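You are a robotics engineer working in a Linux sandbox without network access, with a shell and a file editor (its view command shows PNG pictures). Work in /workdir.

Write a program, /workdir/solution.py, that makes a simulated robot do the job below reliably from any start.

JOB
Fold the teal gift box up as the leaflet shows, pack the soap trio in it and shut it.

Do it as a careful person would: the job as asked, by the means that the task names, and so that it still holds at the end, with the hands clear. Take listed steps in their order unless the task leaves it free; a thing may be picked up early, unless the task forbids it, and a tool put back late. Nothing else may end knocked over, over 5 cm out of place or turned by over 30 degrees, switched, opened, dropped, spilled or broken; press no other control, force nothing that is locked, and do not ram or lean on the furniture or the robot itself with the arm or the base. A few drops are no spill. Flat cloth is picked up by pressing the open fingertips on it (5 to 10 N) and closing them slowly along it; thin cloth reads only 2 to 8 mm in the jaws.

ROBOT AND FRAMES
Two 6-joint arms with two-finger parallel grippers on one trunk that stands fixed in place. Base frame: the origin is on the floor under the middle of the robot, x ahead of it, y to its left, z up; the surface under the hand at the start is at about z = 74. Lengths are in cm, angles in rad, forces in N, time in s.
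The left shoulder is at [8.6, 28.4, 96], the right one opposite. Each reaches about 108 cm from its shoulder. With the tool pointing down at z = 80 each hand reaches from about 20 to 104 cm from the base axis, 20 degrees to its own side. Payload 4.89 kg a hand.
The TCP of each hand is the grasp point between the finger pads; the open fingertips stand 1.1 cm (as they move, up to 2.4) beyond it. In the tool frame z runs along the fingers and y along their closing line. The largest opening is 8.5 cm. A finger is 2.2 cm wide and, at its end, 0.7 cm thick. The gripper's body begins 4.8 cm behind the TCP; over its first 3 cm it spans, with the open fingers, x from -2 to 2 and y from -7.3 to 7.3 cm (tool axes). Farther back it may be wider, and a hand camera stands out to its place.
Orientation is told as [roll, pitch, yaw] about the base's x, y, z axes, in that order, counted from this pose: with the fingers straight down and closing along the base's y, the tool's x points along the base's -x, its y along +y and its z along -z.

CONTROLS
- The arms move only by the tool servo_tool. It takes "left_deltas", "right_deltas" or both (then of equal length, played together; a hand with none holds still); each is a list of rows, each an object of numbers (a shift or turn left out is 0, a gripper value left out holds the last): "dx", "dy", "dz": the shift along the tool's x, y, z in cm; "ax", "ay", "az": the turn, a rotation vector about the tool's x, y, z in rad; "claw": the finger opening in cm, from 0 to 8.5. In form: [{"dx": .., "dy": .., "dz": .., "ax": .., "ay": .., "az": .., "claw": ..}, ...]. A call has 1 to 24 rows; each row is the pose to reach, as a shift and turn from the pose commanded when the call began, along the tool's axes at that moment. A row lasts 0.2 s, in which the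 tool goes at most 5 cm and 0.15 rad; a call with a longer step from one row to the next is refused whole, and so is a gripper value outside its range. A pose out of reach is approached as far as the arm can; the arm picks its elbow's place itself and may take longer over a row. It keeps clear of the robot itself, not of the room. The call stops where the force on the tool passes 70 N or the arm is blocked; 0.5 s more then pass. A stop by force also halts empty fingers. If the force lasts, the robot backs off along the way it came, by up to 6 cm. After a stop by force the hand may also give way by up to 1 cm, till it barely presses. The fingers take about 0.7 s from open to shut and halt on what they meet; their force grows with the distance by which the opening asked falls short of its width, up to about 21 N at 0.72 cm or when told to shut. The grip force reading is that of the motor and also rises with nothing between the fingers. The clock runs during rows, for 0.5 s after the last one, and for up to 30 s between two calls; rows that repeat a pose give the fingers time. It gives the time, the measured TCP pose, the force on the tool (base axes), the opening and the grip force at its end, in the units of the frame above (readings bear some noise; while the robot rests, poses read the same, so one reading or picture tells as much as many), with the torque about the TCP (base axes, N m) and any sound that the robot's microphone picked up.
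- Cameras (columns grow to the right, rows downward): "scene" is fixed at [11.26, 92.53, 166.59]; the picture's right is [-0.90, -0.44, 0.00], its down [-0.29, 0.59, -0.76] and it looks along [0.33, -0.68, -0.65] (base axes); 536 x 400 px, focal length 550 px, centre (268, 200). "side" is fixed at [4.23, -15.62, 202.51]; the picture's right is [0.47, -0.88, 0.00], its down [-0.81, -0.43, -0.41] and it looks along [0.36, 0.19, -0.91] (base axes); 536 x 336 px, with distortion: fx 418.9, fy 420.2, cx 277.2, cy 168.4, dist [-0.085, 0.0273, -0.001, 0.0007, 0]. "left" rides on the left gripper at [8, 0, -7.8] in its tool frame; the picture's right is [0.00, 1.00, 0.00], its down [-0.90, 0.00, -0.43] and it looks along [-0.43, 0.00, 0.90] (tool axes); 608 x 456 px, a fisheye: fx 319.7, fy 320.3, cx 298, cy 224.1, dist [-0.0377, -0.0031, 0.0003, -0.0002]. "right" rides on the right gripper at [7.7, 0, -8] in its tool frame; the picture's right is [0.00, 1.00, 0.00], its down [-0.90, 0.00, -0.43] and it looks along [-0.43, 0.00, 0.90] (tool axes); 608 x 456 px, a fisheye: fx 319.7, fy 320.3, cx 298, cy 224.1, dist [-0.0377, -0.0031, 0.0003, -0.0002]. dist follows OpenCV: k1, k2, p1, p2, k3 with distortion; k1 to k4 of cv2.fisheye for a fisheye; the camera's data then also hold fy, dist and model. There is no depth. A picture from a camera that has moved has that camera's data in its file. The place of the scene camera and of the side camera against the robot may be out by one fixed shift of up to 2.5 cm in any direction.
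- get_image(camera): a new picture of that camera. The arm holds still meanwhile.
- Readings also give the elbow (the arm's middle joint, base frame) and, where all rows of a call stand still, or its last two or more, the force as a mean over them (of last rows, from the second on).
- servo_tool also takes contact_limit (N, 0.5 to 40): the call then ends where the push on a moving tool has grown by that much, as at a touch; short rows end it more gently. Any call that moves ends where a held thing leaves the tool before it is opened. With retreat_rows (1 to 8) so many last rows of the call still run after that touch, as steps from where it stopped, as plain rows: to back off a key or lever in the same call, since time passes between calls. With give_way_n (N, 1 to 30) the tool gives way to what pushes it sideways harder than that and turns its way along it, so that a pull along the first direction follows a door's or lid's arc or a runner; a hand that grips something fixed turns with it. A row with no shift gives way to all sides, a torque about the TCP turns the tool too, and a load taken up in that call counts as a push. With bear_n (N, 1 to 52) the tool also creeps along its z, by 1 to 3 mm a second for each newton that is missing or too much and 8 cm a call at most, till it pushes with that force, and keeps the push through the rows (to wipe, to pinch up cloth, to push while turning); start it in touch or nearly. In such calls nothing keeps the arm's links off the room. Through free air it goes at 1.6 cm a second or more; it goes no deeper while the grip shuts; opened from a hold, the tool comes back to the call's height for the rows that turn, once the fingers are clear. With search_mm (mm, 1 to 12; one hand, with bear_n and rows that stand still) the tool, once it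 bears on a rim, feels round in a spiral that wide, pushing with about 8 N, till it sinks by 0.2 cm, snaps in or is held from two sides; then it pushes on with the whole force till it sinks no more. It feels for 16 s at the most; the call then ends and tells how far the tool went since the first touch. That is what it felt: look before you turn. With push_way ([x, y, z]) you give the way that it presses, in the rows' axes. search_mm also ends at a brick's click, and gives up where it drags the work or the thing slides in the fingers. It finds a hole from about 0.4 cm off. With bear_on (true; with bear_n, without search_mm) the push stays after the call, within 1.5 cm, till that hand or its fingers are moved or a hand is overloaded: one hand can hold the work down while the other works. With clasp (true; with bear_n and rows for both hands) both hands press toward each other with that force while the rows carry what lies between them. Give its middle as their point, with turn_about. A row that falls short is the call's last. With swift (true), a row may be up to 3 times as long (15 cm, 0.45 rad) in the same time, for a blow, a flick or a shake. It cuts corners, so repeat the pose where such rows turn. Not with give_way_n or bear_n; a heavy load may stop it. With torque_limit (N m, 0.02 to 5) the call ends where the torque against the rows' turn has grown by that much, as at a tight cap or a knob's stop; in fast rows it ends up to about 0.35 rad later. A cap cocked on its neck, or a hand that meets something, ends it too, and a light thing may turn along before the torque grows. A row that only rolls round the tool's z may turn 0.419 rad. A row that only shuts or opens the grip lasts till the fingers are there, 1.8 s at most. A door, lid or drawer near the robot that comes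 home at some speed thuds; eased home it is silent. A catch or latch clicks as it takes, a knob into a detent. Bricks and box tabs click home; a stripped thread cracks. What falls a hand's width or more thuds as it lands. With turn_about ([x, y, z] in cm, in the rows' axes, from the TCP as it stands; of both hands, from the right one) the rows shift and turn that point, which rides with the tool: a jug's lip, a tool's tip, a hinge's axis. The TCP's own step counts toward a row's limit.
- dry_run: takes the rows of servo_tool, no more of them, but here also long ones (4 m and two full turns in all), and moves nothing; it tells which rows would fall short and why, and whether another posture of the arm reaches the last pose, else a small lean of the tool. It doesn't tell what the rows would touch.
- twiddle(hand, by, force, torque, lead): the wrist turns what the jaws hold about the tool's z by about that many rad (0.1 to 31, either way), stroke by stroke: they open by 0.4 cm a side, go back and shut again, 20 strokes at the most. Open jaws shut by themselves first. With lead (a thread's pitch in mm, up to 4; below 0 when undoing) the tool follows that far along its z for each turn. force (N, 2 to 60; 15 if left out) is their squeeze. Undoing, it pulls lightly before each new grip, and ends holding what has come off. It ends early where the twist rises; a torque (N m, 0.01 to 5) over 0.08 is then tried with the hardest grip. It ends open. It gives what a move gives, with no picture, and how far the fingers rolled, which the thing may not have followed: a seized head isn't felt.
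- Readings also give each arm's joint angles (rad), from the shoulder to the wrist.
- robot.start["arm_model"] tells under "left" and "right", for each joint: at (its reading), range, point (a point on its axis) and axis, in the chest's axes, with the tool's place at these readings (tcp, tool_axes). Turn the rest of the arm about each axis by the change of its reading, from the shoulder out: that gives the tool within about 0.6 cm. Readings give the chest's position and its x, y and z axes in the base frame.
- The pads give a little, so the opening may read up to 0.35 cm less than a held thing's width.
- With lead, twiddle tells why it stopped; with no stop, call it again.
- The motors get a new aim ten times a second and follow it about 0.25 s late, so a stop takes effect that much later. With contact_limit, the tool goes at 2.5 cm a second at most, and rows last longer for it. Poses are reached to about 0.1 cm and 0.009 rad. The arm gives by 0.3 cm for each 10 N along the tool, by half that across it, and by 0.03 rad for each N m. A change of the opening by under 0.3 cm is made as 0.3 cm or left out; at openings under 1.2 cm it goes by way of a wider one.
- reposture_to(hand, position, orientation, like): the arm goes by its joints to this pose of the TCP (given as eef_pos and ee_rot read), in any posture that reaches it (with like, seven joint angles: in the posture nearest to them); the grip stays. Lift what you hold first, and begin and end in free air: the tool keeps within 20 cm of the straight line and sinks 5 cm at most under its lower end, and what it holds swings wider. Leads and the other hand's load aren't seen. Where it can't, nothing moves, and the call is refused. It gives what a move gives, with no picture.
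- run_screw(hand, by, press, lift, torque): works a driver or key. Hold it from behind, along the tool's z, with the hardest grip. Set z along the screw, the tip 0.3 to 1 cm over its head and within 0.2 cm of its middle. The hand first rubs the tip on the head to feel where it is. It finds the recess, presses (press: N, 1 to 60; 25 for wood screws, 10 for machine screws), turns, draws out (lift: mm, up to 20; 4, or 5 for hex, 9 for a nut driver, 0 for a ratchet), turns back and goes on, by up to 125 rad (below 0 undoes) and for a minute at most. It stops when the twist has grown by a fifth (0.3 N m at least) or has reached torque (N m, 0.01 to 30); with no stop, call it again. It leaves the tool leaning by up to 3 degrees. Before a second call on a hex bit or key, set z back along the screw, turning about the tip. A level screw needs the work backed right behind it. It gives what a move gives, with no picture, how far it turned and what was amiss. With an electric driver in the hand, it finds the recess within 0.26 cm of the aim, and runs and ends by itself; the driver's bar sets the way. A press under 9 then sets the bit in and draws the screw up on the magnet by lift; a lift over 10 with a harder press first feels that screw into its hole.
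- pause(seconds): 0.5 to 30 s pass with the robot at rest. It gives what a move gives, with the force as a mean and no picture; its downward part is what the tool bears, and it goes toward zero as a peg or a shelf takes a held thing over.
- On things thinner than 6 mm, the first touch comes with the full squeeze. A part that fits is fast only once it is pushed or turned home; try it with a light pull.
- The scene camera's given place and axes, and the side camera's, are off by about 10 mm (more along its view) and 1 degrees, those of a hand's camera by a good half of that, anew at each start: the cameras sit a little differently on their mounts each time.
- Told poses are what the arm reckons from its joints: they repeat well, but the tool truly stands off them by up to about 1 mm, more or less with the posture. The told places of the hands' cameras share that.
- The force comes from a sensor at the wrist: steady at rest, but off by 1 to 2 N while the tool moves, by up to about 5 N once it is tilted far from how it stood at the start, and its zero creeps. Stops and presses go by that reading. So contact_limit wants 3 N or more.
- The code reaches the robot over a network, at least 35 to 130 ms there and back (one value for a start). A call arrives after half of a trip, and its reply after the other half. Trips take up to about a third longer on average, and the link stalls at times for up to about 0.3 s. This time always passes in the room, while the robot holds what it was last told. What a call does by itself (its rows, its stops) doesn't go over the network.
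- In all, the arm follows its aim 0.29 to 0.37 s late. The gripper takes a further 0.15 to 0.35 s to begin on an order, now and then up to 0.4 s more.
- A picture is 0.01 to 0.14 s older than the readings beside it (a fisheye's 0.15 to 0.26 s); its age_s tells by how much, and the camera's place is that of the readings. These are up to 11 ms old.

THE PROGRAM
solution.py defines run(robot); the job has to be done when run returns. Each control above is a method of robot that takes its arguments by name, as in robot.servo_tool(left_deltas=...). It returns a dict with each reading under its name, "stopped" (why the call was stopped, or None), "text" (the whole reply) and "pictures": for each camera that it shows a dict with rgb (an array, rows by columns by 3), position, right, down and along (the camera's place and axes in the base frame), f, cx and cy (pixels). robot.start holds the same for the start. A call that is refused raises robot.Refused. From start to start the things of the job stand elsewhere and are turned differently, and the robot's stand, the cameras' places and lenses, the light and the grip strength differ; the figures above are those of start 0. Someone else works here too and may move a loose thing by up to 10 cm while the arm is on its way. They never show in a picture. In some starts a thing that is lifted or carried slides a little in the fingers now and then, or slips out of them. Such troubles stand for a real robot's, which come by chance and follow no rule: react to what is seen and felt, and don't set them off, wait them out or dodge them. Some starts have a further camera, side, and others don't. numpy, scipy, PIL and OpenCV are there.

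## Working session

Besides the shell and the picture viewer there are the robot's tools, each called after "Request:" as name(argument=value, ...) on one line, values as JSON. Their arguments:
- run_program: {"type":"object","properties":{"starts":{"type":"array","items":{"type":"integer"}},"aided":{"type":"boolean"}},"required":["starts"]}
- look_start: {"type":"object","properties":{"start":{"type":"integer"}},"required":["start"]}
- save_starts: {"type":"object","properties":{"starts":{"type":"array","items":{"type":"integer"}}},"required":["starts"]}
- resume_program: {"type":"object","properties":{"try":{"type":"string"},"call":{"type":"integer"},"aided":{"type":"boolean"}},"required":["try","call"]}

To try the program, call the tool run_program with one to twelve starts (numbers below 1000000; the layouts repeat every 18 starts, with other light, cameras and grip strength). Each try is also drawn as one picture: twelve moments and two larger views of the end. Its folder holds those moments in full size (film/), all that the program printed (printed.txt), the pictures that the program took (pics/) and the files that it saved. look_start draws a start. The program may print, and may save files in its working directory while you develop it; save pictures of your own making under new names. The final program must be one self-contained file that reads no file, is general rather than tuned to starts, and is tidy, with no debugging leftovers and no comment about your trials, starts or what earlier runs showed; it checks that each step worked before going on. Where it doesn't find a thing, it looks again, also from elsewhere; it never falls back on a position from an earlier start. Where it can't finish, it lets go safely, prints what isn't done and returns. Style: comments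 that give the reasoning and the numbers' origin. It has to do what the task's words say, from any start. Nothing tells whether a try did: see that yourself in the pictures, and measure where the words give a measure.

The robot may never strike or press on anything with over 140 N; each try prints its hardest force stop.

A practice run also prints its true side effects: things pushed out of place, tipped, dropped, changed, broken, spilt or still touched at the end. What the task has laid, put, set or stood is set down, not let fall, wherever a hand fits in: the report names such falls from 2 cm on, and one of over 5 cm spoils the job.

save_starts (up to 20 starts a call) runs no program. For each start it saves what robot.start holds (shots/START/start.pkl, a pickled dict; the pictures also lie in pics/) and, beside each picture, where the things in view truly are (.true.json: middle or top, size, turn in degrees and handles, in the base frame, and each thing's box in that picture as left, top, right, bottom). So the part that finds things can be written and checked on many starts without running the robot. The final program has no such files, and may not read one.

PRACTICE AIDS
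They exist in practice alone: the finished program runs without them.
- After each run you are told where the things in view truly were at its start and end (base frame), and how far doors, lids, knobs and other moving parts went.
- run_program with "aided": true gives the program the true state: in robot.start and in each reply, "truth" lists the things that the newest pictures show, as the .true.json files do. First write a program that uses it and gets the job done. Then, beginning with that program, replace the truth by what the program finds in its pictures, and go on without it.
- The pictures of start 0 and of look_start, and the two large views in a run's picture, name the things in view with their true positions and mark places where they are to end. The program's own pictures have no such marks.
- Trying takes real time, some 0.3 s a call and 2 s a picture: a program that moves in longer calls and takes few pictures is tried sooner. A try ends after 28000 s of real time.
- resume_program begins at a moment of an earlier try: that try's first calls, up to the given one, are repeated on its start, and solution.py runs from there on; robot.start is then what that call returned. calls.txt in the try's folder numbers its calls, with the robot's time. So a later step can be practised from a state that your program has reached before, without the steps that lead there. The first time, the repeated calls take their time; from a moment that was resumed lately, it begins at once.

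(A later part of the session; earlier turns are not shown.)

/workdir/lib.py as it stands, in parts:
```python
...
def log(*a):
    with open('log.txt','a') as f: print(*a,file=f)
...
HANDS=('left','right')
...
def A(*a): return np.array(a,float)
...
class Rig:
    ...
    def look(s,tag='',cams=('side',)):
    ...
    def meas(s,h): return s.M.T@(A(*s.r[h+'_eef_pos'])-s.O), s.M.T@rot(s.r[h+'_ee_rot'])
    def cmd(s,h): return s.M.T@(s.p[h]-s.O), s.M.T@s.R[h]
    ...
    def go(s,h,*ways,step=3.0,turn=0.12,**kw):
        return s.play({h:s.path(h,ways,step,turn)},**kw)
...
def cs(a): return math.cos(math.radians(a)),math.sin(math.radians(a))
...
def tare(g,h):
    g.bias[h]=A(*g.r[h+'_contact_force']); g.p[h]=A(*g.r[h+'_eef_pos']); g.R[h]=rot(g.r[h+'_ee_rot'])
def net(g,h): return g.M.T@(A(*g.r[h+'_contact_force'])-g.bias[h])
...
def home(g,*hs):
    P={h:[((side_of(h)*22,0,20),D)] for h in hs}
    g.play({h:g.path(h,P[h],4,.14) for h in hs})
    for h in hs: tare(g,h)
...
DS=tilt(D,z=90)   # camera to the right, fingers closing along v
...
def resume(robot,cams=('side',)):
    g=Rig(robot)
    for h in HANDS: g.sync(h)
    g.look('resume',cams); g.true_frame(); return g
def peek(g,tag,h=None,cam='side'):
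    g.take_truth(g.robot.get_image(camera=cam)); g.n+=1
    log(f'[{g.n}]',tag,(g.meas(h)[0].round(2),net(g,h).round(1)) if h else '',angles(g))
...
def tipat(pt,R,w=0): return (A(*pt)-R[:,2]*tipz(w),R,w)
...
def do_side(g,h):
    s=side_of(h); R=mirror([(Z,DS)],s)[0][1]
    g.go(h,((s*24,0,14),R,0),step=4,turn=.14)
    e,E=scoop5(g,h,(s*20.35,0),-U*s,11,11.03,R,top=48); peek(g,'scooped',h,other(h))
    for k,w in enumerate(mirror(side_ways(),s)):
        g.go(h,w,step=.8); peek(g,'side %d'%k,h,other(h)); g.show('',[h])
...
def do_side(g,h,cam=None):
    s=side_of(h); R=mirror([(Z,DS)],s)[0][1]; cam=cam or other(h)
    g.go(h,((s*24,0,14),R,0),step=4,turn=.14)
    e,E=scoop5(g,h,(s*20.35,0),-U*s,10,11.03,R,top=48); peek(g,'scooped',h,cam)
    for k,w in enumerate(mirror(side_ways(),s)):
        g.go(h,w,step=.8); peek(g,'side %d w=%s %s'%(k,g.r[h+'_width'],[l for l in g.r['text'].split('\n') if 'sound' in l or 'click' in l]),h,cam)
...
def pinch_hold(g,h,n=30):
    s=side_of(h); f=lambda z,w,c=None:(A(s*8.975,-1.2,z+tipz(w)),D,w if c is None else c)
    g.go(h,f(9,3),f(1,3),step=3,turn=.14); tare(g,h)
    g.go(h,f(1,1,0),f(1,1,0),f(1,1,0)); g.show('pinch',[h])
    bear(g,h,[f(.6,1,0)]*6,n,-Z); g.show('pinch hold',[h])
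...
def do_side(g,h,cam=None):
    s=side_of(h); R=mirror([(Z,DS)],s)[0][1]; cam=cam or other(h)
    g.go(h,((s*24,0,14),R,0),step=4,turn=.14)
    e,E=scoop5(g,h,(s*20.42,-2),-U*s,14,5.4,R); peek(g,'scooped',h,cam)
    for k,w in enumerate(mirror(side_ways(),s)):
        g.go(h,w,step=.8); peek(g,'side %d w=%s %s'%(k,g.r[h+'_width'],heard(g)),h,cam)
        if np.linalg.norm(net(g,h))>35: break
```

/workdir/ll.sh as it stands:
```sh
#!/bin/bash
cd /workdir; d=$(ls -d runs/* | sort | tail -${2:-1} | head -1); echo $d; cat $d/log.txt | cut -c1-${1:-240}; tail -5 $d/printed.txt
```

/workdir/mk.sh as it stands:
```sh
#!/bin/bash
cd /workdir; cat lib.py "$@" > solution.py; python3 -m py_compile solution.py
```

```bash
cd /workdir && cat >> lib.py <<'E'
def side_ways():
    f=lambda u,z,R=DS:tipat((u+1.1,-1.5,z),R)
    def arc(t,a=5.84,b=1.4):
        c,s=cs(t); return f(9.32+a*c-b*s,.14+a*s+b*c)
    W=[f(17.2,2.6),f(16,1.8),f(15.3,1.8)]+[arc(t) for t in (12,25,40,55,70,80,90)]
    W+=[f(7.6,5.6),f(7.3,5.3),f(7.2,5.0),f(6.9,5.5),f(6.1,5),f(5.8,3.5),f(5.9,2.5),f(6.15,1.9),f(6.35,1.6),f(6.35,1.2),f(6.35,.8),f(6.35,.4)]
    return W
E
cat > e1.py <<'E'
def run(robot):
    g=resume(robot,('left','right','side'))
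    pinch_hold(g,'right')
    do_side(g,'left','side')
    h='left'; p,R=g.cmd(h); g.go(h,(p+A(1.2,0,.3),R),(p+A(1.2,0,9),R)); peek(g,'off',h)
    h='right'; p,R=g.cmd(h); g.go(h,(p+.5*Z,R,3),(p+.5*Z,R,3),(p+8*Z,R))
    home(g,*HANDS); g.look('side',('left','right'))
E
./mk.sh e1.py
```

```text
(no output)
```

Request:
resume_program(try="038_start1", call=256, aided=true)

```text
start 1: the program ran to its end; ended at 437 s after 53 calls; force stops 0; side effects: none; picture: runs/043_start1/film.png
truly, at the start (base frame, cm): teal gift box middle [39.3, 22.1, 74.1], turned -88.0 degrees; soap trio middle [49.3, -8.7, 75.4], turned -147.0 degrees; teal gift box inside top [39.7, 22.1, 74.3], turned -88.0 degrees; teal gift box right lid wing middle [56.1, 12.5, 74.1], turned to 0.0 degrees (shut 90.0, open 0.0); teal gift box right back ear middle [47.8, 10.9, 74.1], turned to 0.0 degrees (shut 90.0, open 0.0); leaflet middle [81.5, 4.7, 87.3], turned -91.0 degrees; teal gift box left lid wing middle [55.5, 32.7, 74.1], turned to 0.0 degrees (shut 90.0, open 0.0); teal gift box left back ear middle [47.1, 33.8, 74.1], turned to 0.0 degrees (shut 90.0, open 0.0); teal gift box left inner wall middle [38.8, 40.0, 74.1], turned to 0.0 degrees (shut 90.0, open 0.0); teal gift box right inner wall middle [39.8, 4.2, 74.1], turned to 0.0 degrees (shut 90.0, open 0.0); teal gift box right wall top middle [39.7, 7.2, 74.1], turned to 0.0 degrees (shut 90.0, open 0.0); teal gift box left wall top middle [38.8, 37.1, 74.1], turned to 0.0 degrees (shut 90.0, open 0.0); teal gift box right outer wall middle [39.6, 10.1, 74.1], turned to -0.0 degrees (shut 90.0, open 0.0); teal gift box left outer wall middle [38.9, 34.1, 74.1], turned to -0.0 degrees (shut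 90.0, open 0.0); teal gift box lid middle [55.7, 22.6, 74.1], turned to -0.0 degrees (shut 90.0, open 0.0); teal gift box back wall middle [47.6, 22.4, 74.1], turned to -0.0 degrees (shut 90.0, open 0.0)
truly, at the end (base frame, cm): teal gift box middle [40.8, 4.1, 74.1], turned -87.0 degrees; soap trio middle [52.1, -31.1, 75.4], turned -90.0 degrees; teal gift box inside top [41.2, 4.1, 74.3], turned -87.0 degrees; teal gift box left lid wing middle [45.6, 14.5, 85.1], turned to 1.0 degrees (shut 90.0, open 0.0); teal gift box right lid wing middle [46.8, -5.7, 85.1], turned to 0.1 degrees (shut 90.0, open 0.0); teal gift box left inner wall middle [40.1, 16.3, 80.7], turned to 72.0 degrees (shut 90.0, open 0.0); teal gift box left wall top middle [40.0, 17.4, 78.2], turned to 1.1 degrees (shut 90.0, open 0.0); teal gift box right wall top middle [41.3, -4.9, 79.5], turned to 89.5 degrees (shut 90.0, open 0.0); teal gift box left outer wall middle [40.1, 15.3, 76.0], turned to 45.3 degrees (shut 90.0, open 0.0); teal gift box right outer wall middle [41.3, -5.3, 76.8], turned to 89.5 degrees (shut 90.0, open 0.0); teal gift box right inner wall middle [41.3, -4.6, 76.9], turned to 89.8 degrees (shut 90.0, open 0.0); teal gift box left front ear middle [37.1, 12.9, 76.7], turned to 89.2 degrees (shut 90.0, open 0.0); teal gift box left back ear middle [43.4, 13.3, 76.6], turned to 88.5 degrees (shut 90.0, open 0.0); teal gift box tuck flap middle [46.1, 4.4, 92.7], turned to 0.8 degrees (shut 90.0, open 0.0); teal gift box lid middle [46.2, 4.4, 84.9], turned to -0.8 degrees (shut 90.0, open 0.0); teal gift box front wall middle [35.1, 3.8, 76.8], turned to 90.0 degrees (shut 90.0, open 0.0)
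truly, parts that move: teal gift box right lid wing turns from 90 (shut) to 0 (open) degrees: 0 at the start, 0 to 0.1 on the way, 0.1 at the end; teal gift box right back ear turns from 90 (shut) to 0 (open) degrees: 0 at the start, 0 to 89.7 on the way, 89.5 at the end; teal gift box left lid wing turns from 90 (shut) to 0 (open) degrees: 0 at the start, 0 to 3.8 on the way, 1 at the end; teal gift box left back ear turns from 90 (shut) to 0 (open) degrees: 0 at the start, 0 to 99.4 on the way, 88.5 at the end; teal gift box left inner wall turns from 90 (shut) to 0 (open) degrees: 0 at the start, 0 to 132.5 on the way, 72 at the end; teal gift box right inner wall turns from 90 (shut) to 0 (open) degrees: 0 at the start, 0 to 90.3 on the way, 89.8 at the end; teal gift box right wall top turns from 90 (shut) to 0 (open) degrees: 0 at the start, 0 to 91 on the way, 89.5 at the end; teal gift box left wall top turns from 90 (shut) to 0 (open) degrees: 0 at the start, -0.3 to 13.4 on the way, 1.1 at the end
```

```bash
cd /workdir && ./ll.sh 300 | sed 's/array//g; s/F=90 .*Be=[0-9]* //; s/Ro=90 Rt.*//'
```

```text
runs/043_start1
[3] LOOK resume: ([40.7, 3.8, 74.1], -87.0, 0) LFe=89 RFe=90 LBe=88 RBe=90 Lo=0 Lt=-0 Li=0 
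[5] pinch | r p=[ 8.93 -1.24  3.36] e=[-0.04 -0.04 -0.04] er=0.004 F=[ 0.3 -0.2  0.4] w=0.92  
[6] pinch hold | r p=[ 8.9  -1.21  3.34] e=[ 0.05 -0.1   0.86] er=0.006 F=[ 3.7 -6.9 29. ] w=0.92  
   step -0.41 [-11.3  -2.5   4.3]
   step -0.39 [-16.3  -0.8   4.1]
  scooped [2.05 0.05 3.77] [-3.1  0.5  1.9] z 0.04
[13] scooped (([-19.86,  -1.95,   6.18]), ([-3.1,  0.5,  1.9])) Lo=2 Lt=13 Li=36 
[15] side 0 w=0.0  (([-18.27,  -1.53,   4.98]), ([-1.7,  0.5,  1.5])) Lo=3 Lt=13 Li=55 
[17] side 1 w=0.0  (([-17.05,  -1.46,   4.18]), ([-1.2, -0.5,  2.7])) Lt=11 Li=74 
[19] side 2 w=0.0  (([-16.48,  -1.46,   4.22]), ([-4.5, -0.7,  2.8])) Lt=11 Li=84 
[21] side 3 w=0.0  (([-15.9 ,  -1.46,   5.1 ]), ([-4.1,  2.1,  0.9])) Lo=9 Lt=11 Li=92 
[23] side 4 w=0.0  (([-15.16,  -1.47,   6.24]), ([-3.3, -0.6,  0.8])) Lo=22 Lt=11 Li=94 
[25] side 5 w=0.0  (([-14.02,  -1.45,   7.37]), ([-2.7,  0.3,  0.9])) Lo=35 Lt=11 Li=93 
[27] side 6 w=0.0  (([-12.65,  -1.47,   8.18]), ([-2.1,  0. ,  1.1])) Lo=48 Lt=10 Li=93 
[29] side 7 w=0.0  (([-11.04,  -1.49,   8.55]), ([-0.8, -0.3,  2. ])) Lo=62 Lt=10 Li=95 
[31] side 8 w=0.0  (([-10.01,  -1.54,   8.57]), ([-0.9,  0.1,  1.5])) Lo=70 Lt=10 Li=94 
[33] side 9 w=0.0  (([-9.02, -1.47,  8.54]), ([-1. , -0.5,  5.9])) Lo=79 Lt=10 Li=92 
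[35] side 10 w=0.0  (([-8.64, -1.49,  8.52]), ([-1.9, -2.4, 16.3])) Lo=82 Lt=11 Li=93 
[37] side 11 w=0.0  (([-8.34, -1.43,  8.06]), ([-0.7, -0.8,  9.6])) Lo=76 Lt=12 Li=111 
[39] side 12 w=0.0  (([-8.24, -1.42,  7.99]), ([-1.4, -1.1, 17.4])) Lo=76 Lt=12 Li=111 
[41] side 13 w=0.0  (([-7.95, -1.46,  8.01]), ([0.5, 0.9, 3. ])) Lo=75 Lt=10 Li=111 
[43] side 14 w=0.0  (([-7.08, -1.39,  7.63]), ([-0.3, -0.6,  6.7])) Lo=76 Lt=9 Li=113 
[45] side 15 w=0.0  (([-6.54, -1.37,  7.09]), ([ 6.4, -1.8, 28.9])) Lo=83 Lt=8 Li=120 
[47] side 16 w=0.0  (([-6.32, -1.32,  6.37]), ([14.2, -3.9, 35.8])) Lo=87 Lt=6 Li=132 
[49] off (([-5.76, -1.51, 13.92]), ([ 1.5, -0.4, -0.1])) Li=72 
[53] LOOK side: ([40.8, 4.1, 74.1], -87.0, 0) Lo=45 Lt=1 Li=72 
```

```bash
cd /workdir && cat >> lib.py <<'E'
def side_ways():
    f=lambda u,z,R=DS:tipat((u+1.1,-1.5,z),R)
    def arc(t,a=5.6,b=2.0):
        c,s=cs(t); return f(9.32+a*c-b*s,.14+a*s+b*c)
    W=[f(17.2,2.6),f(14.9,2.2)]+[arc(t) for t in (20,40,60,85)]
    W+=[f(12,7),f(17,7),f(17,2),f(14,2.2),f(12.7,3.2),f(11.4,4.2),f(9.8,4.7),f(9.75,6.2)]
    W+=[f(9,6.25),f(8.5,6),f(8.1,5.6),f(7.9,5.1),f(7.5,5.6),f(6.1,5),f(5.8,3.5),f(5.9,2.5),f(6.15,1.9),f(6.35,1.6),f(6.35,1.2),f(6.35,.8),f(6.35,.4)]
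    return W
E
sed -i 's/scoop5(g,h,(s\*20.42,-2)/scoop5(g,h,(s*20.42,-.3)/' lib.py; ./mk.sh e1.py
```

```text
(no output)
```

Request:
resume_program(try="038_start1", call=256, aided=true)

```text
start 1: the program ran to its end; ended at 454 s after 74 calls; force stops 0; side effects: none; picture: runs/044_start1/film.png
truly, at the start (base frame, cm): teal gift box middle [39.3, 22.1, 74.1], turned -88.0 degrees; soap trio middle [49.3, -8.7, 75.4], turned -147.0 degrees; teal gift box inside top [39.7, 22.1, 74.3], turned -88.0 degrees; teal gift box right lid wing middle [56.1, 12.5, 74.1], turned to 0.0 degrees (shut 90.0, open 0.0); teal gift box right back ear middle [47.8, 10.9, 74.1], turned to 0.0 degrees (shut 90.0, open 0.0); leaflet middle [81.5, 4.7, 87.3], turned -91.0 degrees; teal gift box left lid wing middle [55.5, 32.7, 74.1], turned to 0.0 degrees (shut 90.0, open 0.0); teal gift box left back ear middle [47.1, 33.8, 74.1], turned to 0.0 degrees (shut 90.0, open 0.0); teal gift box left inner wall middle [38.8, 40.0, 74.1], turned to 0.0 degrees (shut 90.0, open 0.0); teal gift box right inner wall middle [39.8, 4.2, 74.1], turned to 0.0 degrees (shut 90.0, open 0.0); teal gift box right wall top middle [39.7, 7.2, 74.1], turned to 0.0 degrees (shut 90.0, open 0.0); teal gift box left wall top middle [38.8, 37.1, 74.1], turned to 0.0 degrees (shut 90.0, open 0.0); teal gift box right outer wall middle [39.6, 10.1, 74.1], turned to -0.0 degrees (shut 90.0, open 0.0); teal gift box left outer wall middle [38.9, 34.1, 74.1], turned to -0.0 degrees (shut 90.0, open 0.0); teal gift box lid middle [55.7, 22.6, 74.1], turned to -0.0 degrees (shut 90.0, open 0.0); teal gift box back wall middle [47.6, 22.4, 74.1], turned to -0.0 degrees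 (shut 90.0, open 0.0)
truly, at the end (base frame, cm): teal gift box middle [40.8, 4.2, 74.1], turned -87.0 degrees; soap trio middle [52.1, -31.1, 75.4], turned -90.0 degrees; teal gift box inside top [41.2, 4.2, 74.3], turned -87.0 degrees; teal gift box left lid wing middle [46.0, 14.6, 85.1], turned to 0.4 degrees (shut 90.0, open 0.0); teal gift box right lid wing middle [47.2, -5.6, 85.1], turned to 0.1 degrees (shut 90.0, open 0.0); teal gift box left inner wall middle [39.8, 21.4, 76.3], turned to 42.3 degrees (shut 90.0, open 0.0); teal gift box right wall top middle [41.3, -4.8, 79.5], turned to 89.6 degrees (shut 90.0, open 0.0); teal gift box left wall top middle [39.9, 19.2, 74.4], turned to -1.5 degrees (shut 90.0, open 0.0); teal gift box right outer wall middle [41.3, -5.1, 76.8], turned to 89.5 degrees (shut 90.0, open 0.0); teal gift box left back ear middle [43.5, 13.4, 76.7], turned to 88.4 degrees (shut 90.0, open 0.0); teal gift box left front ear middle [37.1, 13.0, 76.7], turned to 89.1 degrees (shut 90.0, open 0.0); teal gift box right inner wall middle [41.3, -4.4, 76.9], turned to 89.6 degrees (shut 90.0, open 0.0); teal gift box right back ear middle [44.5, -4.6, 76.7], turned to 89.5 degrees (shut 90.0, open 0.0); teal gift box left outer wall middle [40.1, 16.2, 74.3], turned to 3.1 degrees (shut 90.0, open 0.0); teal gift box tuck flap middle [46.7, 4.5, 92.7], turned to 0.8 degrees (shut 90.0, open 0.0); teal gift box lid middle [46.6, 4.5, 84.9], turned to 1.0 degrees (shut 90.0, open 0.0)
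truly, parts that move: teal gift box right lid wing turns from 90 (shut) to 0 (open) degrees: 0 at the start, 0 to 0.1 on the way, 0.1 at the end; teal gift box right back ear turns from 90 (shut) to 0 (open) degrees: 0 at the start, 0 to 89.7 on the way, 89.5 at the end; teal gift box left lid wing turns from 90 (shut) to 0 (open) degrees: 0 at the start, 0 to 0.4 on the way, 0.4 at the end; teal gift box left back ear turns from 90 (shut) to 0 (open) degrees: 0 at the start, 0 to 88.4 on the way, 88.4 at the end; teal gift box left inner wall turns from 90 (shut) to 0 (open) degrees: 0 at the start, 0 to 104.5 on the way, 42.3 at the end; teal gift box right inner wall turns from 90 (shut) to 0 (open) degrees: 0 at the start, 0 to 90.3 on the way, 89.6 at the end; teal gift box right wall top turns from 90 (shut) to 0 (open) degrees: 0 at the start, 0 to 91 on the way, 89.6 at the end; teal gift box left wall top turns from 90 (shut) to 0 (open) degrees: 0 at the start, -3.4 to 12.7 on the way, -1.5 at the end
```

```bash
cd /workdir && ./ll.sh 300 | sed 's/array//g; s/F=90 .*Be=[0-9]* //; s/Ro=90 Rt.*//'
```

```text
runs/044_start1
[3] LOOK resume: ([40.7, 3.8, 74.1], -87.0, 0) LFe=89 RFe=90 LBe=88 RBe=90 Lo=0 Lt=-0 Li=0 
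[5] pinch | r p=[ 8.93 -1.24  3.36] e=[-0.04 -0.04 -0.04] er=0.004 F=[ 0.3 -0.2  0.4] w=0.92  
[6] pinch hold | r p=[ 8.9  -1.21  3.34] e=[ 0.05 -0.1   0.86] er=0.006 F=[ 3.7 -6.9 29. ] w=0.92  
   step -0.13 [-3.5 -0.9  5.4]
   step -0.1 [-11.9   0.    4.3]
   step -0.09 [-16.8  -1.    7.2]
  scooped [1.83 0.03 3.9 ] [-8.6 -0.6  6.3] z 0.04
[14] scooped (([-19.79,  -0.22,   6.31]), ([-8.6, -0.6,  6.3])) Lt=11 Li=40 
[16] side 0 w=0.0  (([-18.24,  -1.37,   4.94]), ([-1.3,  1.7,  1.3])) Lo=2 Lt=12 Li=58 
[18] side 1 w=0.0  (([-16.07,  -1.47,   4.55]), ([-4. , -0.4,  1. ])) Lo=4 Lt=13 Li=93 
[20] side 2 w=0.0  (([-15.02,  -1.46,   6.27]), ([-2.7,  0.4,  0.3])) Lo=19 Lt=11 Li=97 
[22] side 3 w=0.0  (([-13.46,  -1.49,   7.64]), ([-1. , -0.2,  0.2])) Lo=18 Lt=11 Li=104 
[24] side 4 w=0.0  (([-11.47,  -1.48,   8.29]), ([ 0.5, -0.1, -0.4])) Lo=6 Li=55 
[26] side 5 w=0.0  (([-8.9 , -1.43,  8.22]), ([ 0.4, -0.1,  0. ])) Lo=6 Li=55 
[28] side 6 w=0.0  (([-13.09,  -1.44,   9.33]), ([ 1.3, -0.9,  0.2])) Lo=6 Li=55 
[30] side 7 w=0.0  (([-18.05,  -1.51,   9.34]), ([ 1.3,  0.4, -0.1])) Lo=6 Li=55 
[32] side 8 w=0.0  (([-18.06,  -1.48,   4.33]), ([ 1.1, -0.5,  0.7])) Lt=-3 Li=27 
[34] side 9 w=0.0  (([-15.04,  -1.44,   4.59]), ([ 0.7, -0.3, -0.1])) Lo=3 Lt=-2 Li=42 
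[36] side 10 w=0.0  (([-13.82,  -1.46,   5.54]), ([ 0.7, -0.3, -0.7])) Lo=3 Lt=-2 Li=42 
[38] side 11 w=0.0  (([-12.46,  -1.5 ,   6.52]), ([ 0.6, -0.2, -0.4])) Lo=3 Lt=-2 Li=42 
[40] side 12 w=0.0  (([-10.87,  -1.49,   7.05]), ([0.5, 0.2, 0.5])) Lo=3 Lt=-2 Li=42 
[42] side 13 w=0.0  (([-10.85,  -1.46,   8.54]), ([ 0.3, -0. , -0.7])) Lo=3 Lt=-2 Li=42 
[44] side 14 w=0.0  (([-10.06,  -1.48,   8.6 ]), ([ 1. , -0.8, -0.1])) Lo=3 Lt=-2 Li=42 
[46] side 15 w=0.0  (([-9.53, -1.48,  8.4 ]), ([ 0.9, -0.1,  0. ])) Lo=3 Lt=-2 Li=42 
[48] side 16 w=0.0  (([-9.17, -1.49,  7.99]), ([ 0.2, -0.3,  0.1])) Lo=3 Lt=-2 Li=42 
[50] side 17 w=0.0  (([-8.99, -1.47,  7.43]), ([ 1.1, -0.5,  0.4])) Lo=3 Lt=-2 Li=42 
[52] side 18 w=0.0  (([-8.59, -1.43,  7.97]), ([ 0.5, -0.7, -0.2])) Lo=3 Lt=-2 Li=42 
[54] side 19 w=0.0  (([-7.15, -1.46,  7.37]), ([ 0.3,  0.2, -0.3])) Lo=3 Lt=-2 
[56] side 20 w=0.0  (([-6.89, -1.5 ,  5.89]), ([0.7, 0.2, 0.5])) Lo=3 Lt=-2 
[58] side 21 w=0.0  (([-6.95, -1.5 ,  4.87]), ([ 0.8, -0.1,  0.1])) Lo=3 Lt=-2 
[60] side 22 w=0.0  (([-7.18, -1.49,  4.26]), ([ 0.9, -0.4, -0.1])) Lo=3 Lt=-2 Li=42 
[62] side 23 w=0.0  (([-7.41, -1.44,  3.99]), ([0.9, 0. , 0.2])) Lo=3 Lt=-2 Li=42 
[64] side 24 w=0.0  (([-7.42, -1.46,  3.58]), ([ 1. , -0.3, -0.1])) Lo=3 Lt=-2 Li=42 
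[66] side 25 w=0.0  (([-7.4 , -1.44,  3.15]), ([ 1. , -0.8,  0.6])) Lo=3 Lt=-2 Li=42 
[68] side 26 w=0.0  (([-7.36, -1.46,  2.77]), ([0.7, 0.3, 0.6])) Lo=3 Lt=-2 Li=42 
[70] off (([-6.21, -1.49, 11.79]), ([ 0.8, -0. ,  0.3])) 
[74] LOOK side: ([40.8, 4.2, 74.1], -87.0, 0) LFe=89 LBe=88 RBe=90 Lo=3 Lt=-2 Li=42 
```

```bash
cd /workdir && cat >> lib.py <<'E'
def side_ways():
    f=lambda u,z,R=DS:tipat((u+1.1,-1.5,z),R)
    W=[f(17.2,3.6),f(15.3,5.9),f(13,7.7),f(10,8.6),f(7.5,8.3),f(5.6,7)]
    W+=[f(10,10),f(18,8),f(18,2.2),f(14,2.4),f(12.7,3.2),f(11.4,4.2),f(9.8,4.7),f(9.75,6.2)]
    W+=[f(9,6.25),f(8.5,6),f(8.1,5.6),f(7.9,5.1),f(7.5,5.6),f(6.1,5),f(5.8,3.5),f(5.9,2.5),f(6.15,1.9),f(6.35,1.6),f(6.35,1.2),f(6.35,.8),f(6.35,.4)]
    return W
E
./mk.sh e1.py
```

```text
(no output)
```

Request:
resume_program(try="038_start1", call=256, aided=true)

```text
start 1: the program ran to its end; ended at 457 s after 74 calls; force stops 0; side effects: none; picture: runs/045_start1/film.png
truly, at the start (base frame, cm): teal gift box middle [39.3, 22.1, 74.1], turned -88.0 degrees; soap trio middle [49.3, -8.7, 75.4], turned -147.0 degrees; teal gift box inside top [39.7, 22.1, 74.3], turned -88.0 degrees; teal gift box right lid wing middle [56.1, 12.5, 74.1], turned to 0.0 degrees (shut 90.0, open 0.0); teal gift box right back ear middle [47.8, 10.9, 74.1], turned to 0.0 degrees (shut 90.0, open 0.0); leaflet middle [81.5, 4.7, 87.3], turned -91.0 degrees; teal gift box left lid wing middle [55.5, 32.7, 74.1], turned to 0.0 degrees (shut 90.0, open 0.0); teal gift box left back ear middle [47.1, 33.8, 74.1], turned to 0.0 degrees (shut 90.0, open 0.0); teal gift box left inner wall middle [38.8, 40.0, 74.1], turned to 0.0 degrees (shut 90.0, open 0.0); teal gift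 box right inner wall middle [39.8, 4.2, 74.1], turned to 0.0 degrees (shut 90.0, open 0.0); teal gift box right wall top middle [39.7, 7.2, 74.1], turned to 0.0 degrees (shut 90.0, open 0.0); teal gift box left wall top middle [38.8, 37.1, 74.1], turned to 0.0 degrees (shut 90.0, open 0.0); teal gift box right outer wall middle [39.6, 10.1, 74.1], turned to -0.0 degrees (shut 90.0, open 0.0); teal gift box left outer wall middle [38.9, 34.1, 74.1], turned to -0.0 degrees (shut 90.0, open 0.0); teal gift box lid middle [55.7, 22.6, 74.1], turned to -0.0 degrees (shut 90.0, open 0.0); teal gift box back wall middle [47.6, 22.4, 74.1], turned to -0.0 degrees (shut 90.0, open 0.0)
truly, at the end (base frame, cm): teal gift box middle [40.8, 4.3, 74.1], turned -87.0 degrees; soap trio middle [52.1, -31.1, 75.4], turned -90.0 degrees; teal gift box inside top [41.2, 4.4, 74.3], turned -87.0 degrees; teal gift box left lid wing middle [46.1, 14.8, 85.1], turned to 0.4 degrees (shut 90.0, open 0.0); teal gift box right lid wing middle [47.2, -5.4, 85.1], turned to 0.1 degrees (shut 90.0, open 0.0); teal gift box left inner wall middle [40.2, 14.7, 80.5], turned to 35.2 degrees (shut 90.0, open 0.0); teal gift box left wall top middle [40.1, 16.8, 78.6], turned to 56.4 degrees (shut 90.0, open 0.0); teal gift box right wall top middle [41.3, -4.7, 79.5], turned to 90.4 degrees (shut 90.0, open 0.0); teal gift box left outer wall middle [40.2, 15.3, 76.2], turned to 51.4 degrees (shut 90.0, open 0.0); teal gift box right outer wall middle [41.3, -5.0, 76.8], turned to 89.5 degrees (shut 90.0, open 0.0); teal gift box left back ear middle [43.5, 13.6, 76.7], turned to 88.5 degrees (shut 90.0, open 0.0); teal gift box left front ear middle [37.1, 13.2, 76.7], turned to 88.9 degrees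 (shut 90.0, open 0.0); teal gift box right inner wall middle [41.3, -4.3, 76.8], turned to 88.8 degrees (shut 90.0, open 0.0); teal gift box right front ear middle [38.1, -4.8, 76.7], turned to 89.5 degrees (shut 90.0, open 0.0); teal gift box right back ear middle [44.6, -4.5, 76.7], turned to 89.5 degrees (shut 90.0, open 0.0); teal gift box tuck flap middle [46.7, 4.7, 92.7], turned to 0.8 degrees (shut 90.0, open 0.0)
truly, parts that move: teal gift box right lid wing turns from 90 (shut) to 0 (open) degrees: 0 at the start, 0 to 0.1 on the way, 0.1 at the end; teal gift box right back ear turns from 90 (shut) to 0 (open) degrees: 0 at the start, 0 to 89.8 on the way, 89.5 at the end; teal gift box left lid wing turns from 90 (shut) to 0 (open) degrees: 0 at the start, 0 to 0.4 on the way, 0.4 at the end; teal gift box left back ear turns from 90 (shut) to 0 (open) degrees: 0 at the start, 0 to 114.1 on the way, 88.5 at the end; teal gift box left inner wall turns from 90 (shut) to 0 (open) degrees: 0 at the start, 0 to 63.2 on the way, 35.2 at the end; teal gift box right inner wall turns from 90 (shut) to 0 (open) degrees: 0 at the start, 0 to 90.3 on the way, 88.8 at the end; teal gift box right wall top turns from 90 (shut) to 0 (open) degrees: 0 at the start, 0 to 91.7 on the way, 90.4 at the end; teal gift box left wall top turns from 90 (shut) to 0 (open) degrees: 0 at the start, -0.3 to 98.1 on the way, 56.4 at the end
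```

```bash
cd /workdir && ./ll.sh 300 | sed 's/array//g; s/F=90 .*Be=[0-9]* //; s/Ro=90 Rt.*//'
```

```text
runs/045_start1
[3] LOOK resume: ([40.7, 3.8, 74.1], -87.0, 0) LFe=89 RFe=90 LBe=88 RBe=90 Lo=0 Lt=-0 Li=0 
[5] pinch | r p=[ 8.93 -1.24  3.36] e=[-0.04 -0.04 -0.04] er=0.004 F=[ 0.3 -0.2  0.4] w=0.92  
[6] pinch hold | r p=[ 8.9  -1.21  3.34] e=[ 0.05 -0.1   0.86] er=0.006 F=[ 3.7 -6.9 29. ] w=0.92  
   step -0.13 [-3.5 -0.9  5.4]
   step -0.1 [-11.9   0.    4.3]
   step -0.09 [-16.8  -1.    7.2]
  scooped [1.83 0.03 3.9 ] [-8.6 -0.6  6.3] z 0.04
[14] scooped (([-19.79,  -0.22,   6.31]), ([-8.6, -0.6,  6.3])) Lt=11 Li=40 
[16] side 0 w=0.0  (([-18.32,  -1.41,   5.97]), ([-1.1,  1.6,  1. ])) Lo=5 Lt=12 Li=53 
[18] side 1 w=0.0  (([-16.41,  -1.46,   8.2 ]), ([-0.9, -0.1, -0.8])) Lo=22 Lt=12 Li=53 
[20] side 2 w=0.0  (([-14.12,  -1.48,  10.05]), ([-0.3, -1.1, -0.1])) Lo=45 Lt=10 Li=47 
[22] side 3 w=0.0  (([-11.06,  -1.49,  10.99]), ([-0.7,  0. , -0.2])) Lo=69 Lt=8 Li=43 
[24] side 4 w=0.0  (([-8.59, -1.44, 10.74]), ([-0.4, -0.4,  1.3])) Lo=86 Lt=8 Li=44 
[26] side 5 w=0.0  (([-6.68, -1.48,  9.46]), ([-0.4,  0.7,  2.2])) Lo=90 Lt=15 Li=61 
[28] side 6 w=0.0  (([-11.08,  -1.51,  12.38]), ([ 0.5,  0.6, -0.4])) Lo=70 Lt=5 Li=36 
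[30] side 7 w=0.0  (([-19.09,  -1.49,  10.37]), ([ 1.3, -0.5,  0.2])) Lo=45 Lt=3 Li=30 
[32] side 8 w=0.0  (([-19.04,  -1.49,   4.6 ]), ([ 1.4, -0.7,  0. ])) Lo=45 Lt=3 Li=30 
[34] side 9 w=0.0  (([-15.06,  -1.42,   4.75]), ([ 0.2, -0.5,  0.3])) Lo=54 Lt=3 Li=31 
[36] side 10 w=0.0  (([-13.8 ,  -1.47,   5.54]), ([ 0.4, -0.3, -0.1])) Lo=61 Lt=3 Li=31 
[38] side 11 w=0.0  (([-12.46,  -1.41,   6.55]), ([-0.3, -1. , -0.1])) Lo=73 Lt=3 Li=30 
[40] side 12 w=0.0  (([-10.87,  -1.41,   7.02]), ([-0.6, -0.2, -0.4])) Lo=88 Lt=3 Li=30 
[42] side 13 w=0.0  (([-10.8 ,  -1.43,   8.55]), ([-0.4, -0.2, -0.8])) Lo=89 Lt=3 Li=30 
[44] side 14 w=0.0  (([-10.44,  -1.42,   8.61]), ([-10.7,  -0.9,   2.7])) Lo=91 Lt=10 Li=30 
[46] side 15 w=0.0  (([-10.08,  -1.39,   8.46]), ([-17. ,  -0.3,   5.1])) Lo=91 Lt=35 Li=30 
[48] side 16 w=0.0  (([-9.26, -1.34,  8.25]), ([-2.9, -0.1,  7.4])) Lo=91 Lt=62 Li=33 
[50] side 17 w=0.0  (([-9.1 , -1.34,  7.99]), ([-5.2, -1.5, 13.8])) Lo=91 Lt=86 Li=28 
[52] side 18 w=0.0  (([-8.54, -1.35,  8.13]), ([-2.1,  0.1,  5.6])) Lo=91 Lt=74 Li=28 
[54] side 19 w=0.0  (([-7.05, -1.29,  7.58]), ([0.6, 0.2, 5.5])) Lo=84 Lt=80 Li=42 
[56] side 20 w=0.0  (([-6.72, -1.3 ,  5.95]), ([ 2.7, -0.4,  2.7])) Lo=89 Lt=98 Li=58 
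[58] side 21 w=0.0  (([-6.63, -1.3 ,  5.3 ]), ([ 9. , -0.3, 10. ])) Lo=89 Lt=98 Li=61 
[60] side 22 w=0.0  (([-6.67, -1.25,  5.  ]), ([15.4, -0.6, 16.6])) Lo=89 Lt=98 Li=61 
[62] side 23 w=0.0  (([-6.78, -1.23,  4.79]), ([18.4, -1.4, 19.3])) Lo=89 Lt=98 Li=62 
[64] side 24 w=0.0  (([-6.64, -1.23,  4.47]), ([20.8, -1.1, 22.6])) Lo=89 Lt=98 Li=62 
[66] side 25 w=0.0  (([-6.56, -1.18,  4.22]), ([22.8, -1.2, 23.9])) Lo=89 Lt=97 Li=62 
[68] side 26 w=0.0  (([-6.52, -1.14,  3.91]), ([26.3, -1.5, 27.6])) Lo=89 Lt=97 Li=63 
[70] off (([-6.22, -1.44, 11.76]), ([ 1. , -0.2, -0.9])) Lt=56 Li=35 
[74] LOOK side: ([40.8, 4.3, 74.1], -87.0, 0) LFe=89 RFe=90 LBe=88 RBe=90 Lo=51 Lt=56 Li=35 
```

```bash
cd /workdir && cat >> lib.py <<'E'
def side_ways():
    f=lambda u,z,R=DS:tipat((u+1.1,-1.5,z),R); t=lambda u,z:f(u-2.2,z)
    W=[f(17.2,3.6),f(15.3,5.9),f(13,7.7),f(10,8.6),f(7.5,8.3),f(5.6,6.4)]
    W+=[f(10,10),f(18,8),f(18,2.2),f(14,2.4),f(11.4,4.2),f(9.8,4.7),f(9.75,6.2)]
    W+=[f(9,6.25),f(8.5,6),f(8.1,5.6),f(7.9,5.2),f(7.5,5.6),f(6.1,5),t(7.6,3.6),t(6.9,2.1),t(7.8,2.1),t(8.3,2.2),t(8.55,2.25),t(8.55,1.7),t(8.55,1.2),t(8.55,.8),t(8.55,.4)]
    return W
E
./mk.sh e1.py
```

```text
(no output)
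```

Request:
resume_program(try="038_start1", call=256, aided=true)

```text
start 1: the program ran to its end; ended at 459 s after 77 calls; force stops 0; side effects: none; picture: runs/046_start1/film.png
truly, at the start (base frame, cm): teal gift box middle [39.3, 22.1, 74.1], turned -88.0 degrees; soap trio middle [49.3, -8.7, 75.4], turned -147.0 degrees; teal gift box inside top [39.7, 22.1, 74.3], turned -88.0 degrees; teal gift box right lid wing middle [56.1, 12.5, 74.1], turned to 0.0 degrees (shut 90.0, open 0.0); teal gift box right back ear middle [47.8, 10.9, 74.1], turned to 0.0 degrees (shut 90.0, open 0.0); leaflet middle [81.5, 4.7, 87.3], turned -91.0 degrees; teal gift box left lid wing middle [55.5, 32.7, 74.1], turned to 0.0 degrees (shut 90.0, open 0.0); teal gift box left back ear middle [47.1, 33.8, 74.1], turned to 0.0 degrees (shut 90.0, open 0.0); teal gift box left inner wall middle [38.8, 40.0, 74.1], turned to 0.0 degrees (shut 90.0, open 0.0); teal gift box right inner wall middle [39.8, 4.2, 74.1], turned to 0.0 degrees (shut 90.0, open 0.0); teal gift box right wall top middle [39.7, 7.2, 74.1], turned to 0.0 degrees (shut 90.0, open 0.0); teal gift box left wall top middle [38.8, 37.1, 74.1], turned to 0.0 degrees (shut 90.0, open 0.0); teal gift box right outer wall middle [39.6, 10.1, 74.1], turned to -0.0 degrees (shut 90.0, open 0.0); teal gift box left outer wall middle [38.9, 34.1, 74.1], turned to -0.0 degrees (shut 90.0, open 0.0); teal gift box lid middle [55.7, 22.6, 74.1], turned to -0.0 degrees (shut 90.0, open 0.0); teal gift box back wall middle [47.6, 22.4, 74.1], turned to -0.0 degrees (shut 90.0, open 0.0)
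truly, at the end (base frame, cm): teal gift box middle [40.7, 4.3, 74.1], turned -87.0 degrees; soap trio middle [52.1, -31.1, 75.4], turned -90.0 degrees; teal gift box inside top [41.1, 4.3, 74.3], turned -87.0 degrees; teal gift box left lid wing middle [46.0, 14.8, 85.1], turned to 0.4 degrees (shut 90.0, open 0.0); teal gift box right lid wing middle [47.2, -5.4, 85.1], turned to 0.1 degrees (shut 90.0, open 0.0); teal gift box left wall top middle [40.0, 16.8, 78.6], turned to 54.7 degrees (shut 90.0, open 0.0); teal gift box left inner wall middle [40.1, 14.5, 80.2], turned to 46.0 degrees (shut 90.0, open 0.0); teal gift box right wall top middle [41.3, -4.7, 79.4], turned to 92.2 degrees (shut 90.0, open 0.0); teal gift box left outer wall middle [40.1, 15.3, 76.2], turned to 51.4 degrees (shut 90.0, open 0.0); teal gift box right outer wall middle [41.3, -5.0, 76.8], turned to 89.5 degrees (shut 90.0, open 0.0); teal gift box left back ear middle [43.5, 13.6, 76.7], turned to 88.2 degrees (shut 90.0, open 0.0); teal gift box left front ear middle [37.0, 13.2, 76.7], turned to 88.8 degrees (shut 90.0, open 0.0); teal gift box right inner wall middle [41.3, -4.3, 76.8], turned to 87.0 degrees (shut 90.0, open 0.0); teal gift box right front ear middle [38.1, -4.9, 76.7], turned to 89.5 degrees (shut 90.0, open 0.0); teal gift box right back ear middle [44.5, -4.5, 76.7], turned to 89.5 degrees (shut 90.0, open 0.0); teal gift box tuck flap middle [46.7, 4.7, 92.7], turned to 0.8 degrees (shut 90.0, open 0.0)
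truly, parts that move: teal gift box right lid wing turns from 90 (shut) to 0 (open) degrees: 0 at the start, 0 to 0.1 on the way, 0.1 at the end; teal gift box right back ear turns from 90 (shut) to 0 (open) degrees: 0 at the start, 0 to 89.8 on the way, 89.5 at the end; teal gift box left lid wing turns from 90 (shut) to 0 (open) degrees: 0 at the start, 0 to 0.4 on the way, 0.4 at the end; teal gift box left back ear turns from 90 (shut) to 0 (open) degrees: 0 at the start, 0 to 111.8 on the way, 88.2 at the end; teal gift box left inner wall turns from 90 (shut) to 0 (open) degrees: 0 at the start, 0 to 83.2 on the way, 46 at the end; teal gift box right inner wall turns from 90 (shut) to 0 (open) degrees: 0 at the start, 0 to 90.2 on the way, 87 at the end; teal gift box right wall top turns from 90 (shut) to 0 (open) degrees: 0 at the start, 0 to 93.4 on the way, 92.2 at the end; teal gift box left wall top turns from 90 (shut) to 0 (open) degrees: 0 at the start, -0.3 to 97.9 on the way, 54.7 at the end
```

```bash
cd /workdir && ./ll.sh 300 | sed 's/array//g; s/F=90 .*Be=[0-9]* //; s/Ro=90 Rt.*//' | tail -28
```

```text
[21] side 2 w=0.0  (([-14.14,  -1.44,  10.04]), ([-0.9,  0.1,  0.4])) Lo=45 Lt=10 Li=46 
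[23] side 3 w=0.0  (([-11.12,  -1.44,  10.92]), ([-0.6,  0. ,  0.6])) Lo=68 Lt=9 Li=44 
[25] side 4 w=0.0  (([-8.66, -1.43, 10.69]), ([-0.5,  0.7,  2.1])) Lo=84 Lt=9 Li=45 
[27] side 5 w=0.0  (([-6.72, -1.4 ,  8.85]), ([-1.6, -0. ,  2.5])) Lo=90 Lt=23 Li=63 
[29] side 6 w=0.0  (([-11.16,  -1.44,  12.31]), ([0.2, 0.3, 0. ])) Lo=67 Lt=10 Li=35 
[31] side 7 w=0.0  (([-19.1 ,  -1.43,  10.32]), ([0.6, 0.1, 0.5])) Lo=45 Lt=8 Li=30 
[33] side 8 w=0.0  (([-19.09,  -1.46,   4.54]), ([ 0.8, -0.1,  0. ])) Lo=45 Lt=8 Li=30 
[35] side 9 w=0.0  (([-15.09,  -1.44,   4.72]), ([0.5, 0.1, 0. ])) Lo=50 Lt=8 Li=30 
[37] side 10 w=0.0  (([-12.54,  -1.45,   6.59]), ([ 0.3, -0.4, -0.1])) Lo=70 Lt=8 Li=30 
[39] side 11 w=0.0  (([-10.96,  -1.43,   7.07]), ([-0.7, -0.8,  0. ])) Lo=86 Lt=8 Li=30 
[41] side 12 w=0.0  (([-10.89,  -1.44,   8.56]), ([-0.2, -0.4, -0.5])) Lo=86 Lt=8 Li=30 
[43] side 13 w=0.0  (([-10.33,  -1.44,   8.59]), ([-8.5, -0.3,  2. ])) Lo=91 Lt=14 Li=30 
[45] side 14 w=0.0  (([-10.13,  -1.42,   8.5 ]), ([-15.5,  -1.4,   4.9])) Lo=91 Lt=24 Li=30 
[47] side 15 w=0.0  (([-9.31, -1.38,  8.26]), ([-4.6, -0.4,  8.2])) Lo=91 Lt=63 Li=32 
[49] side 16 w=0.0  (([-9.1 , -1.36,  8.  ]), ([-6.6, -2.5, 12. ])) Lo=91 Lt=86 Li=28 
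[51] side 17 w=0.0  (([-8.69, -1.35,  8.14]), ([-2. , -0.2,  5.5])) Lo=91 Lt=72 Li=28 
[53] side 18 w=0.0  (([-7.18, -1.37,  7.65]), ([ 0.3, -0.4,  6.4])) Lo=84 Lt=82 Li=41 
[55] side 19 w=0.0  (([-6.42, -1.41,  6.1 ]), ([ 2.4, -0.3,  3. ])) Lo=88 Lt=94 Li=55 
[57] side 20 w=0.0  (([-5.79, -1.44,  4.55]), ([ 1.1, -0.5,  2.6])) Lo=89 Lt=98 Li=54 
[59] side 21 w=0.0  (([-6.41, -1.38,  4.48]), ([12.8,  0.3,  0.6])) Lo=89 Lt=98 Li=62 
[61] side 22 w=0.0  (([-6.74, -1.41,  4.61]), ([18.1,  0.5,  0. ])) Lo=89 Lt=96 Li=64 
[63] side 23 w=0.0  (([-7.11, -1.39,  4.64]), ([14.5,  0.4,  0.6])) Lo=89 Lt=85 Li=80 
[65] side 24 w=0.0  (([-7.09, -1.36,  4.53]), ([13.6, -1.6, 11.9])) Lo=89 Lt=85 Li=81 
[67] side 25 w=0.0  (([-7.  , -1.32,  4.13]), ([15.4,  0.3, 14.1])) Lo=89 Lt=84 Li=81 
[69] side 26 w=0.0  (([-6.96, -1.28,  3.84]), ([17.5, -0.8, 16. ])) Lo=89 Lt=84 Li=82 
[71] side 27 w=0.0  (([-6.89, -1.25,  3.48]), ([18.3, -0.5, 17.2])) Lo=89 Lt=83 Li=83 
[73] off (([-6.3 , -1.44, 11.78]), ([ 0.3, -0.4,  0. ])) Lt=55 Li=46 
[77] LOOK side: ([40.7, 4.3, 74.1], -87.0, 0) LFe=89 RFe=90 LBe=88 RBe=90 Lo=51 Lt=55 Li=46 
```

```bash
cd /workdir && cat >> lib.py <<'E'
def side_ways():
    f=lambda u,z,R=DS:tipat((u+1.1,-1.5,z),R); t=lambda u,z:f(u-2.2,z)
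    W=[f(17.2,3.6),f(15.3,5.9),f(13,7.7),f(10,8.4),f(7.5,8),f(5.6,6.9),t(6.4,6.1),t(6,4.4),t(6.3,2.9),t(6.9,1.7)]
    W+=[t(7.8,2),t(8.3,2.2),t(8.7,2.4),t(8.7,1.9),t(8.7,1.4),t(8.7,.9),t(8.7,.4)]
    return W
E
cat > e1.py <<'E'
def run(robot):
    g=resume(robot,('left','right','side'))
    h='right'
    for gap in (.15,.35,.6,.85):
        P=lambda z:tipat((8.49-gap-1.1,-1.5,z),DS)
        g.go(h,P(7),P(2.6)); tare(g,h); g.go(h,P(.4),step=.15,contact_limit=3); log('gap',gap,g.meas(h)[0]-A(-1.1,0,2.36),net(g,h))
    g.go(h,P(9))
    pinch_hold(g,'right')
    do_side(g,'left','side')
    h='left'; p,R=g.cmd(h); g.go(h,(p+A(1.2,0,.3),R),(p+A(1.2,0,9),R)); peek(g,'off',h)
    h='right'; p,R=g.cmd(h); g.go(h,(p+.5*Z,R,3),(p+.5*Z,R,3),(p+8*Z,R))
    home(g,*HANDS); g.look('side',('left','right'))
E
./mk.sh e1.py
```

```text
(no output)
```

Request:
resume_program(try="038_start1", call=256, aided=true)

```text
start 1: the program ran to its end; ended at 466 s after 63 calls; force stops 0; side effects: none; picture: runs/047_start1/film.png
truly, at the start (base frame, cm): teal gift box middle [39.3, 22.1, 74.1], turned -88.0 degrees; soap trio middle [49.3, -8.7, 75.4], turned -147.0 degrees; teal gift box inside top [39.7, 22.1, 74.3], turned -88.0 degrees; teal gift box right lid wing middle [56.1, 12.5, 74.1], turned to 0.0 degrees (shut 90.0, open 0.0); teal gift box right back ear middle [47.8, 10.9, 74.1], turned to 0.0 degrees (shut 90.0, open 0.0); leaflet middle [81.5, 4.7, 87.3], turned -91.0 degrees; teal gift box left lid wing middle [55.5, 32.7, 74.1], turned to 0.0 degrees (shut 90.0, open 0.0); teal gift box left back ear middle [47.1, 33.8, 74.1], turned to 0.0 degrees (shut 90.0, open 0.0); teal gift box left inner wall middle [38.8, 40.0, 74.1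], turned to 0.0 degrees (shut 90.0, open 0.0); teal gift box right inner wall middle [39.8, 4.2, 74.1], turned to 0.0 degrees (shut 90.0, open 0.0); teal gift box right wall top middle [39.7, 7.2, 74.1], turned to 0.0 degrees (shut 90.0, open 0.0); teal gift box left wall top middle [38.8, 37.1, 74.1], turned to 0.0 degrees (shut 90.0, open 0.0); teal gift box right outer wall middle [39.6, 10.1, 74.1], turned to -0.0 degrees (shut 90.0, open 0.0); teal gift box left outer wall middle [38.9, 34.1, 74.1], turned to -0.0 degrees (shut 90.0, open 0.0); teal gift box lid middle [55.7, 22.6, 74.1], turned to -0.0 degrees (shut 90.0, open 0.0); teal gift box back wall middle [47.6, 22.4, 74.1], turned to -0.0 degrees (shut 90.0, open 0.0)
truly, at the end (base frame, cm): teal gift box middle [40.7, 4.2, 74.1], turned -87.0 degrees; soap trio middle [52.1, -31.1, 75.4], turned -90.0 degrees; teal gift box inside top [41.1, 4.3, 74.3], turned -87.0 degrees; teal gift box left lid wing middle [46.0, 14.7, 85.1], turned to 0.4 degrees (shut 90.0, open 0.0); teal gift box right lid wing middle [47.2, -5.5, 85.1], turned to 0.1 degrees (shut 90.0, open 0.0); teal gift box left wall top middle [40.0, 16.9, 78.7], turned to 25.2 degrees (shut 90.0, open 0.0); teal gift box left inner wall middle [40.1, 14.7, 80.2], turned to 76.0 degrees (shut 90.0, open 0.0); teal gift box right wall top middle [41.3, -4.8, 79.4], turned to 92.0 degrees (shut 90.0, open 0.0); teal gift box left outer wall middle [40.1, 15.2, 76.2], turned to 51.8 degrees (shut 90.0, open 0.0); teal gift box right outer wall middle [41.3, -5.1, 76.8], turned to 89.5 degrees (shut 90.0, open 0.0); teal gift box left back ear middle [43.4, 13.5, 76.7], turned to 88.3 degrees (shut 90.0, open 0.0); teal gift box left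 front ear middle [37.0, 13.1, 76.7], turned to 88.7 degrees (shut 90.0, open 0.0); teal gift box right inner wall middle [41.2, -4.4, 76.8], turned to 87.2 degrees (shut 90.0, open 0.0); teal gift box right back ear middle [44.5, -4.6, 76.7], turned to 89.5 degrees (shut 90.0, open 0.0); teal gift box tuck flap middle [46.6, 4.6, 92.7], turned to 0.8 degrees (shut 90.0, open 0.0); teal gift box lid middle [46.6, 4.6, 84.9], turned to 1.0 degrees (shut 90.0, open 0.0)
truly, parts that move: teal gift box right lid wing turns from 90 (shut) to 0 (open) degrees: 0 at the start, 0 to 0.1 on the way, 0.1 at the end; teal gift box right back ear turns from 90 (shut) to 0 (open) degrees: 0 at the start, 0 to 89.8 on the way, 89.5 at the end; teal gift box left lid wing turns from 90 (shut) to 0 (open) degrees: 0 at the start, 0 to 0.4 on the way, 0.4 at the end; teal gift box left back ear turns from 90 (shut) to 0 (open) degrees: 0 at the start, 0 to 90.3 on the way, 88.3 at the end; teal gift box left inner wall turns from 90 (shut) to 0 (open) degrees: 0 at the start, 0 to 138.8 on the way, 76 at the end; teal gift box right inner wall turns from 90 (shut) to 0 (open) degrees: 0 at the start, 0 to 90.3 on the way, 87.2 at the end; teal gift box right wall top turns from 90 (shut) to 0 (open) degrees: 0 at the start, 0 to 93.3 on the way, 92 at the end; teal gift box left wall top turns from 90 (shut) to 0 (open) degrees: 0 at the start, -0.3 to 51.3 on the way, 25.2 at the end
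```

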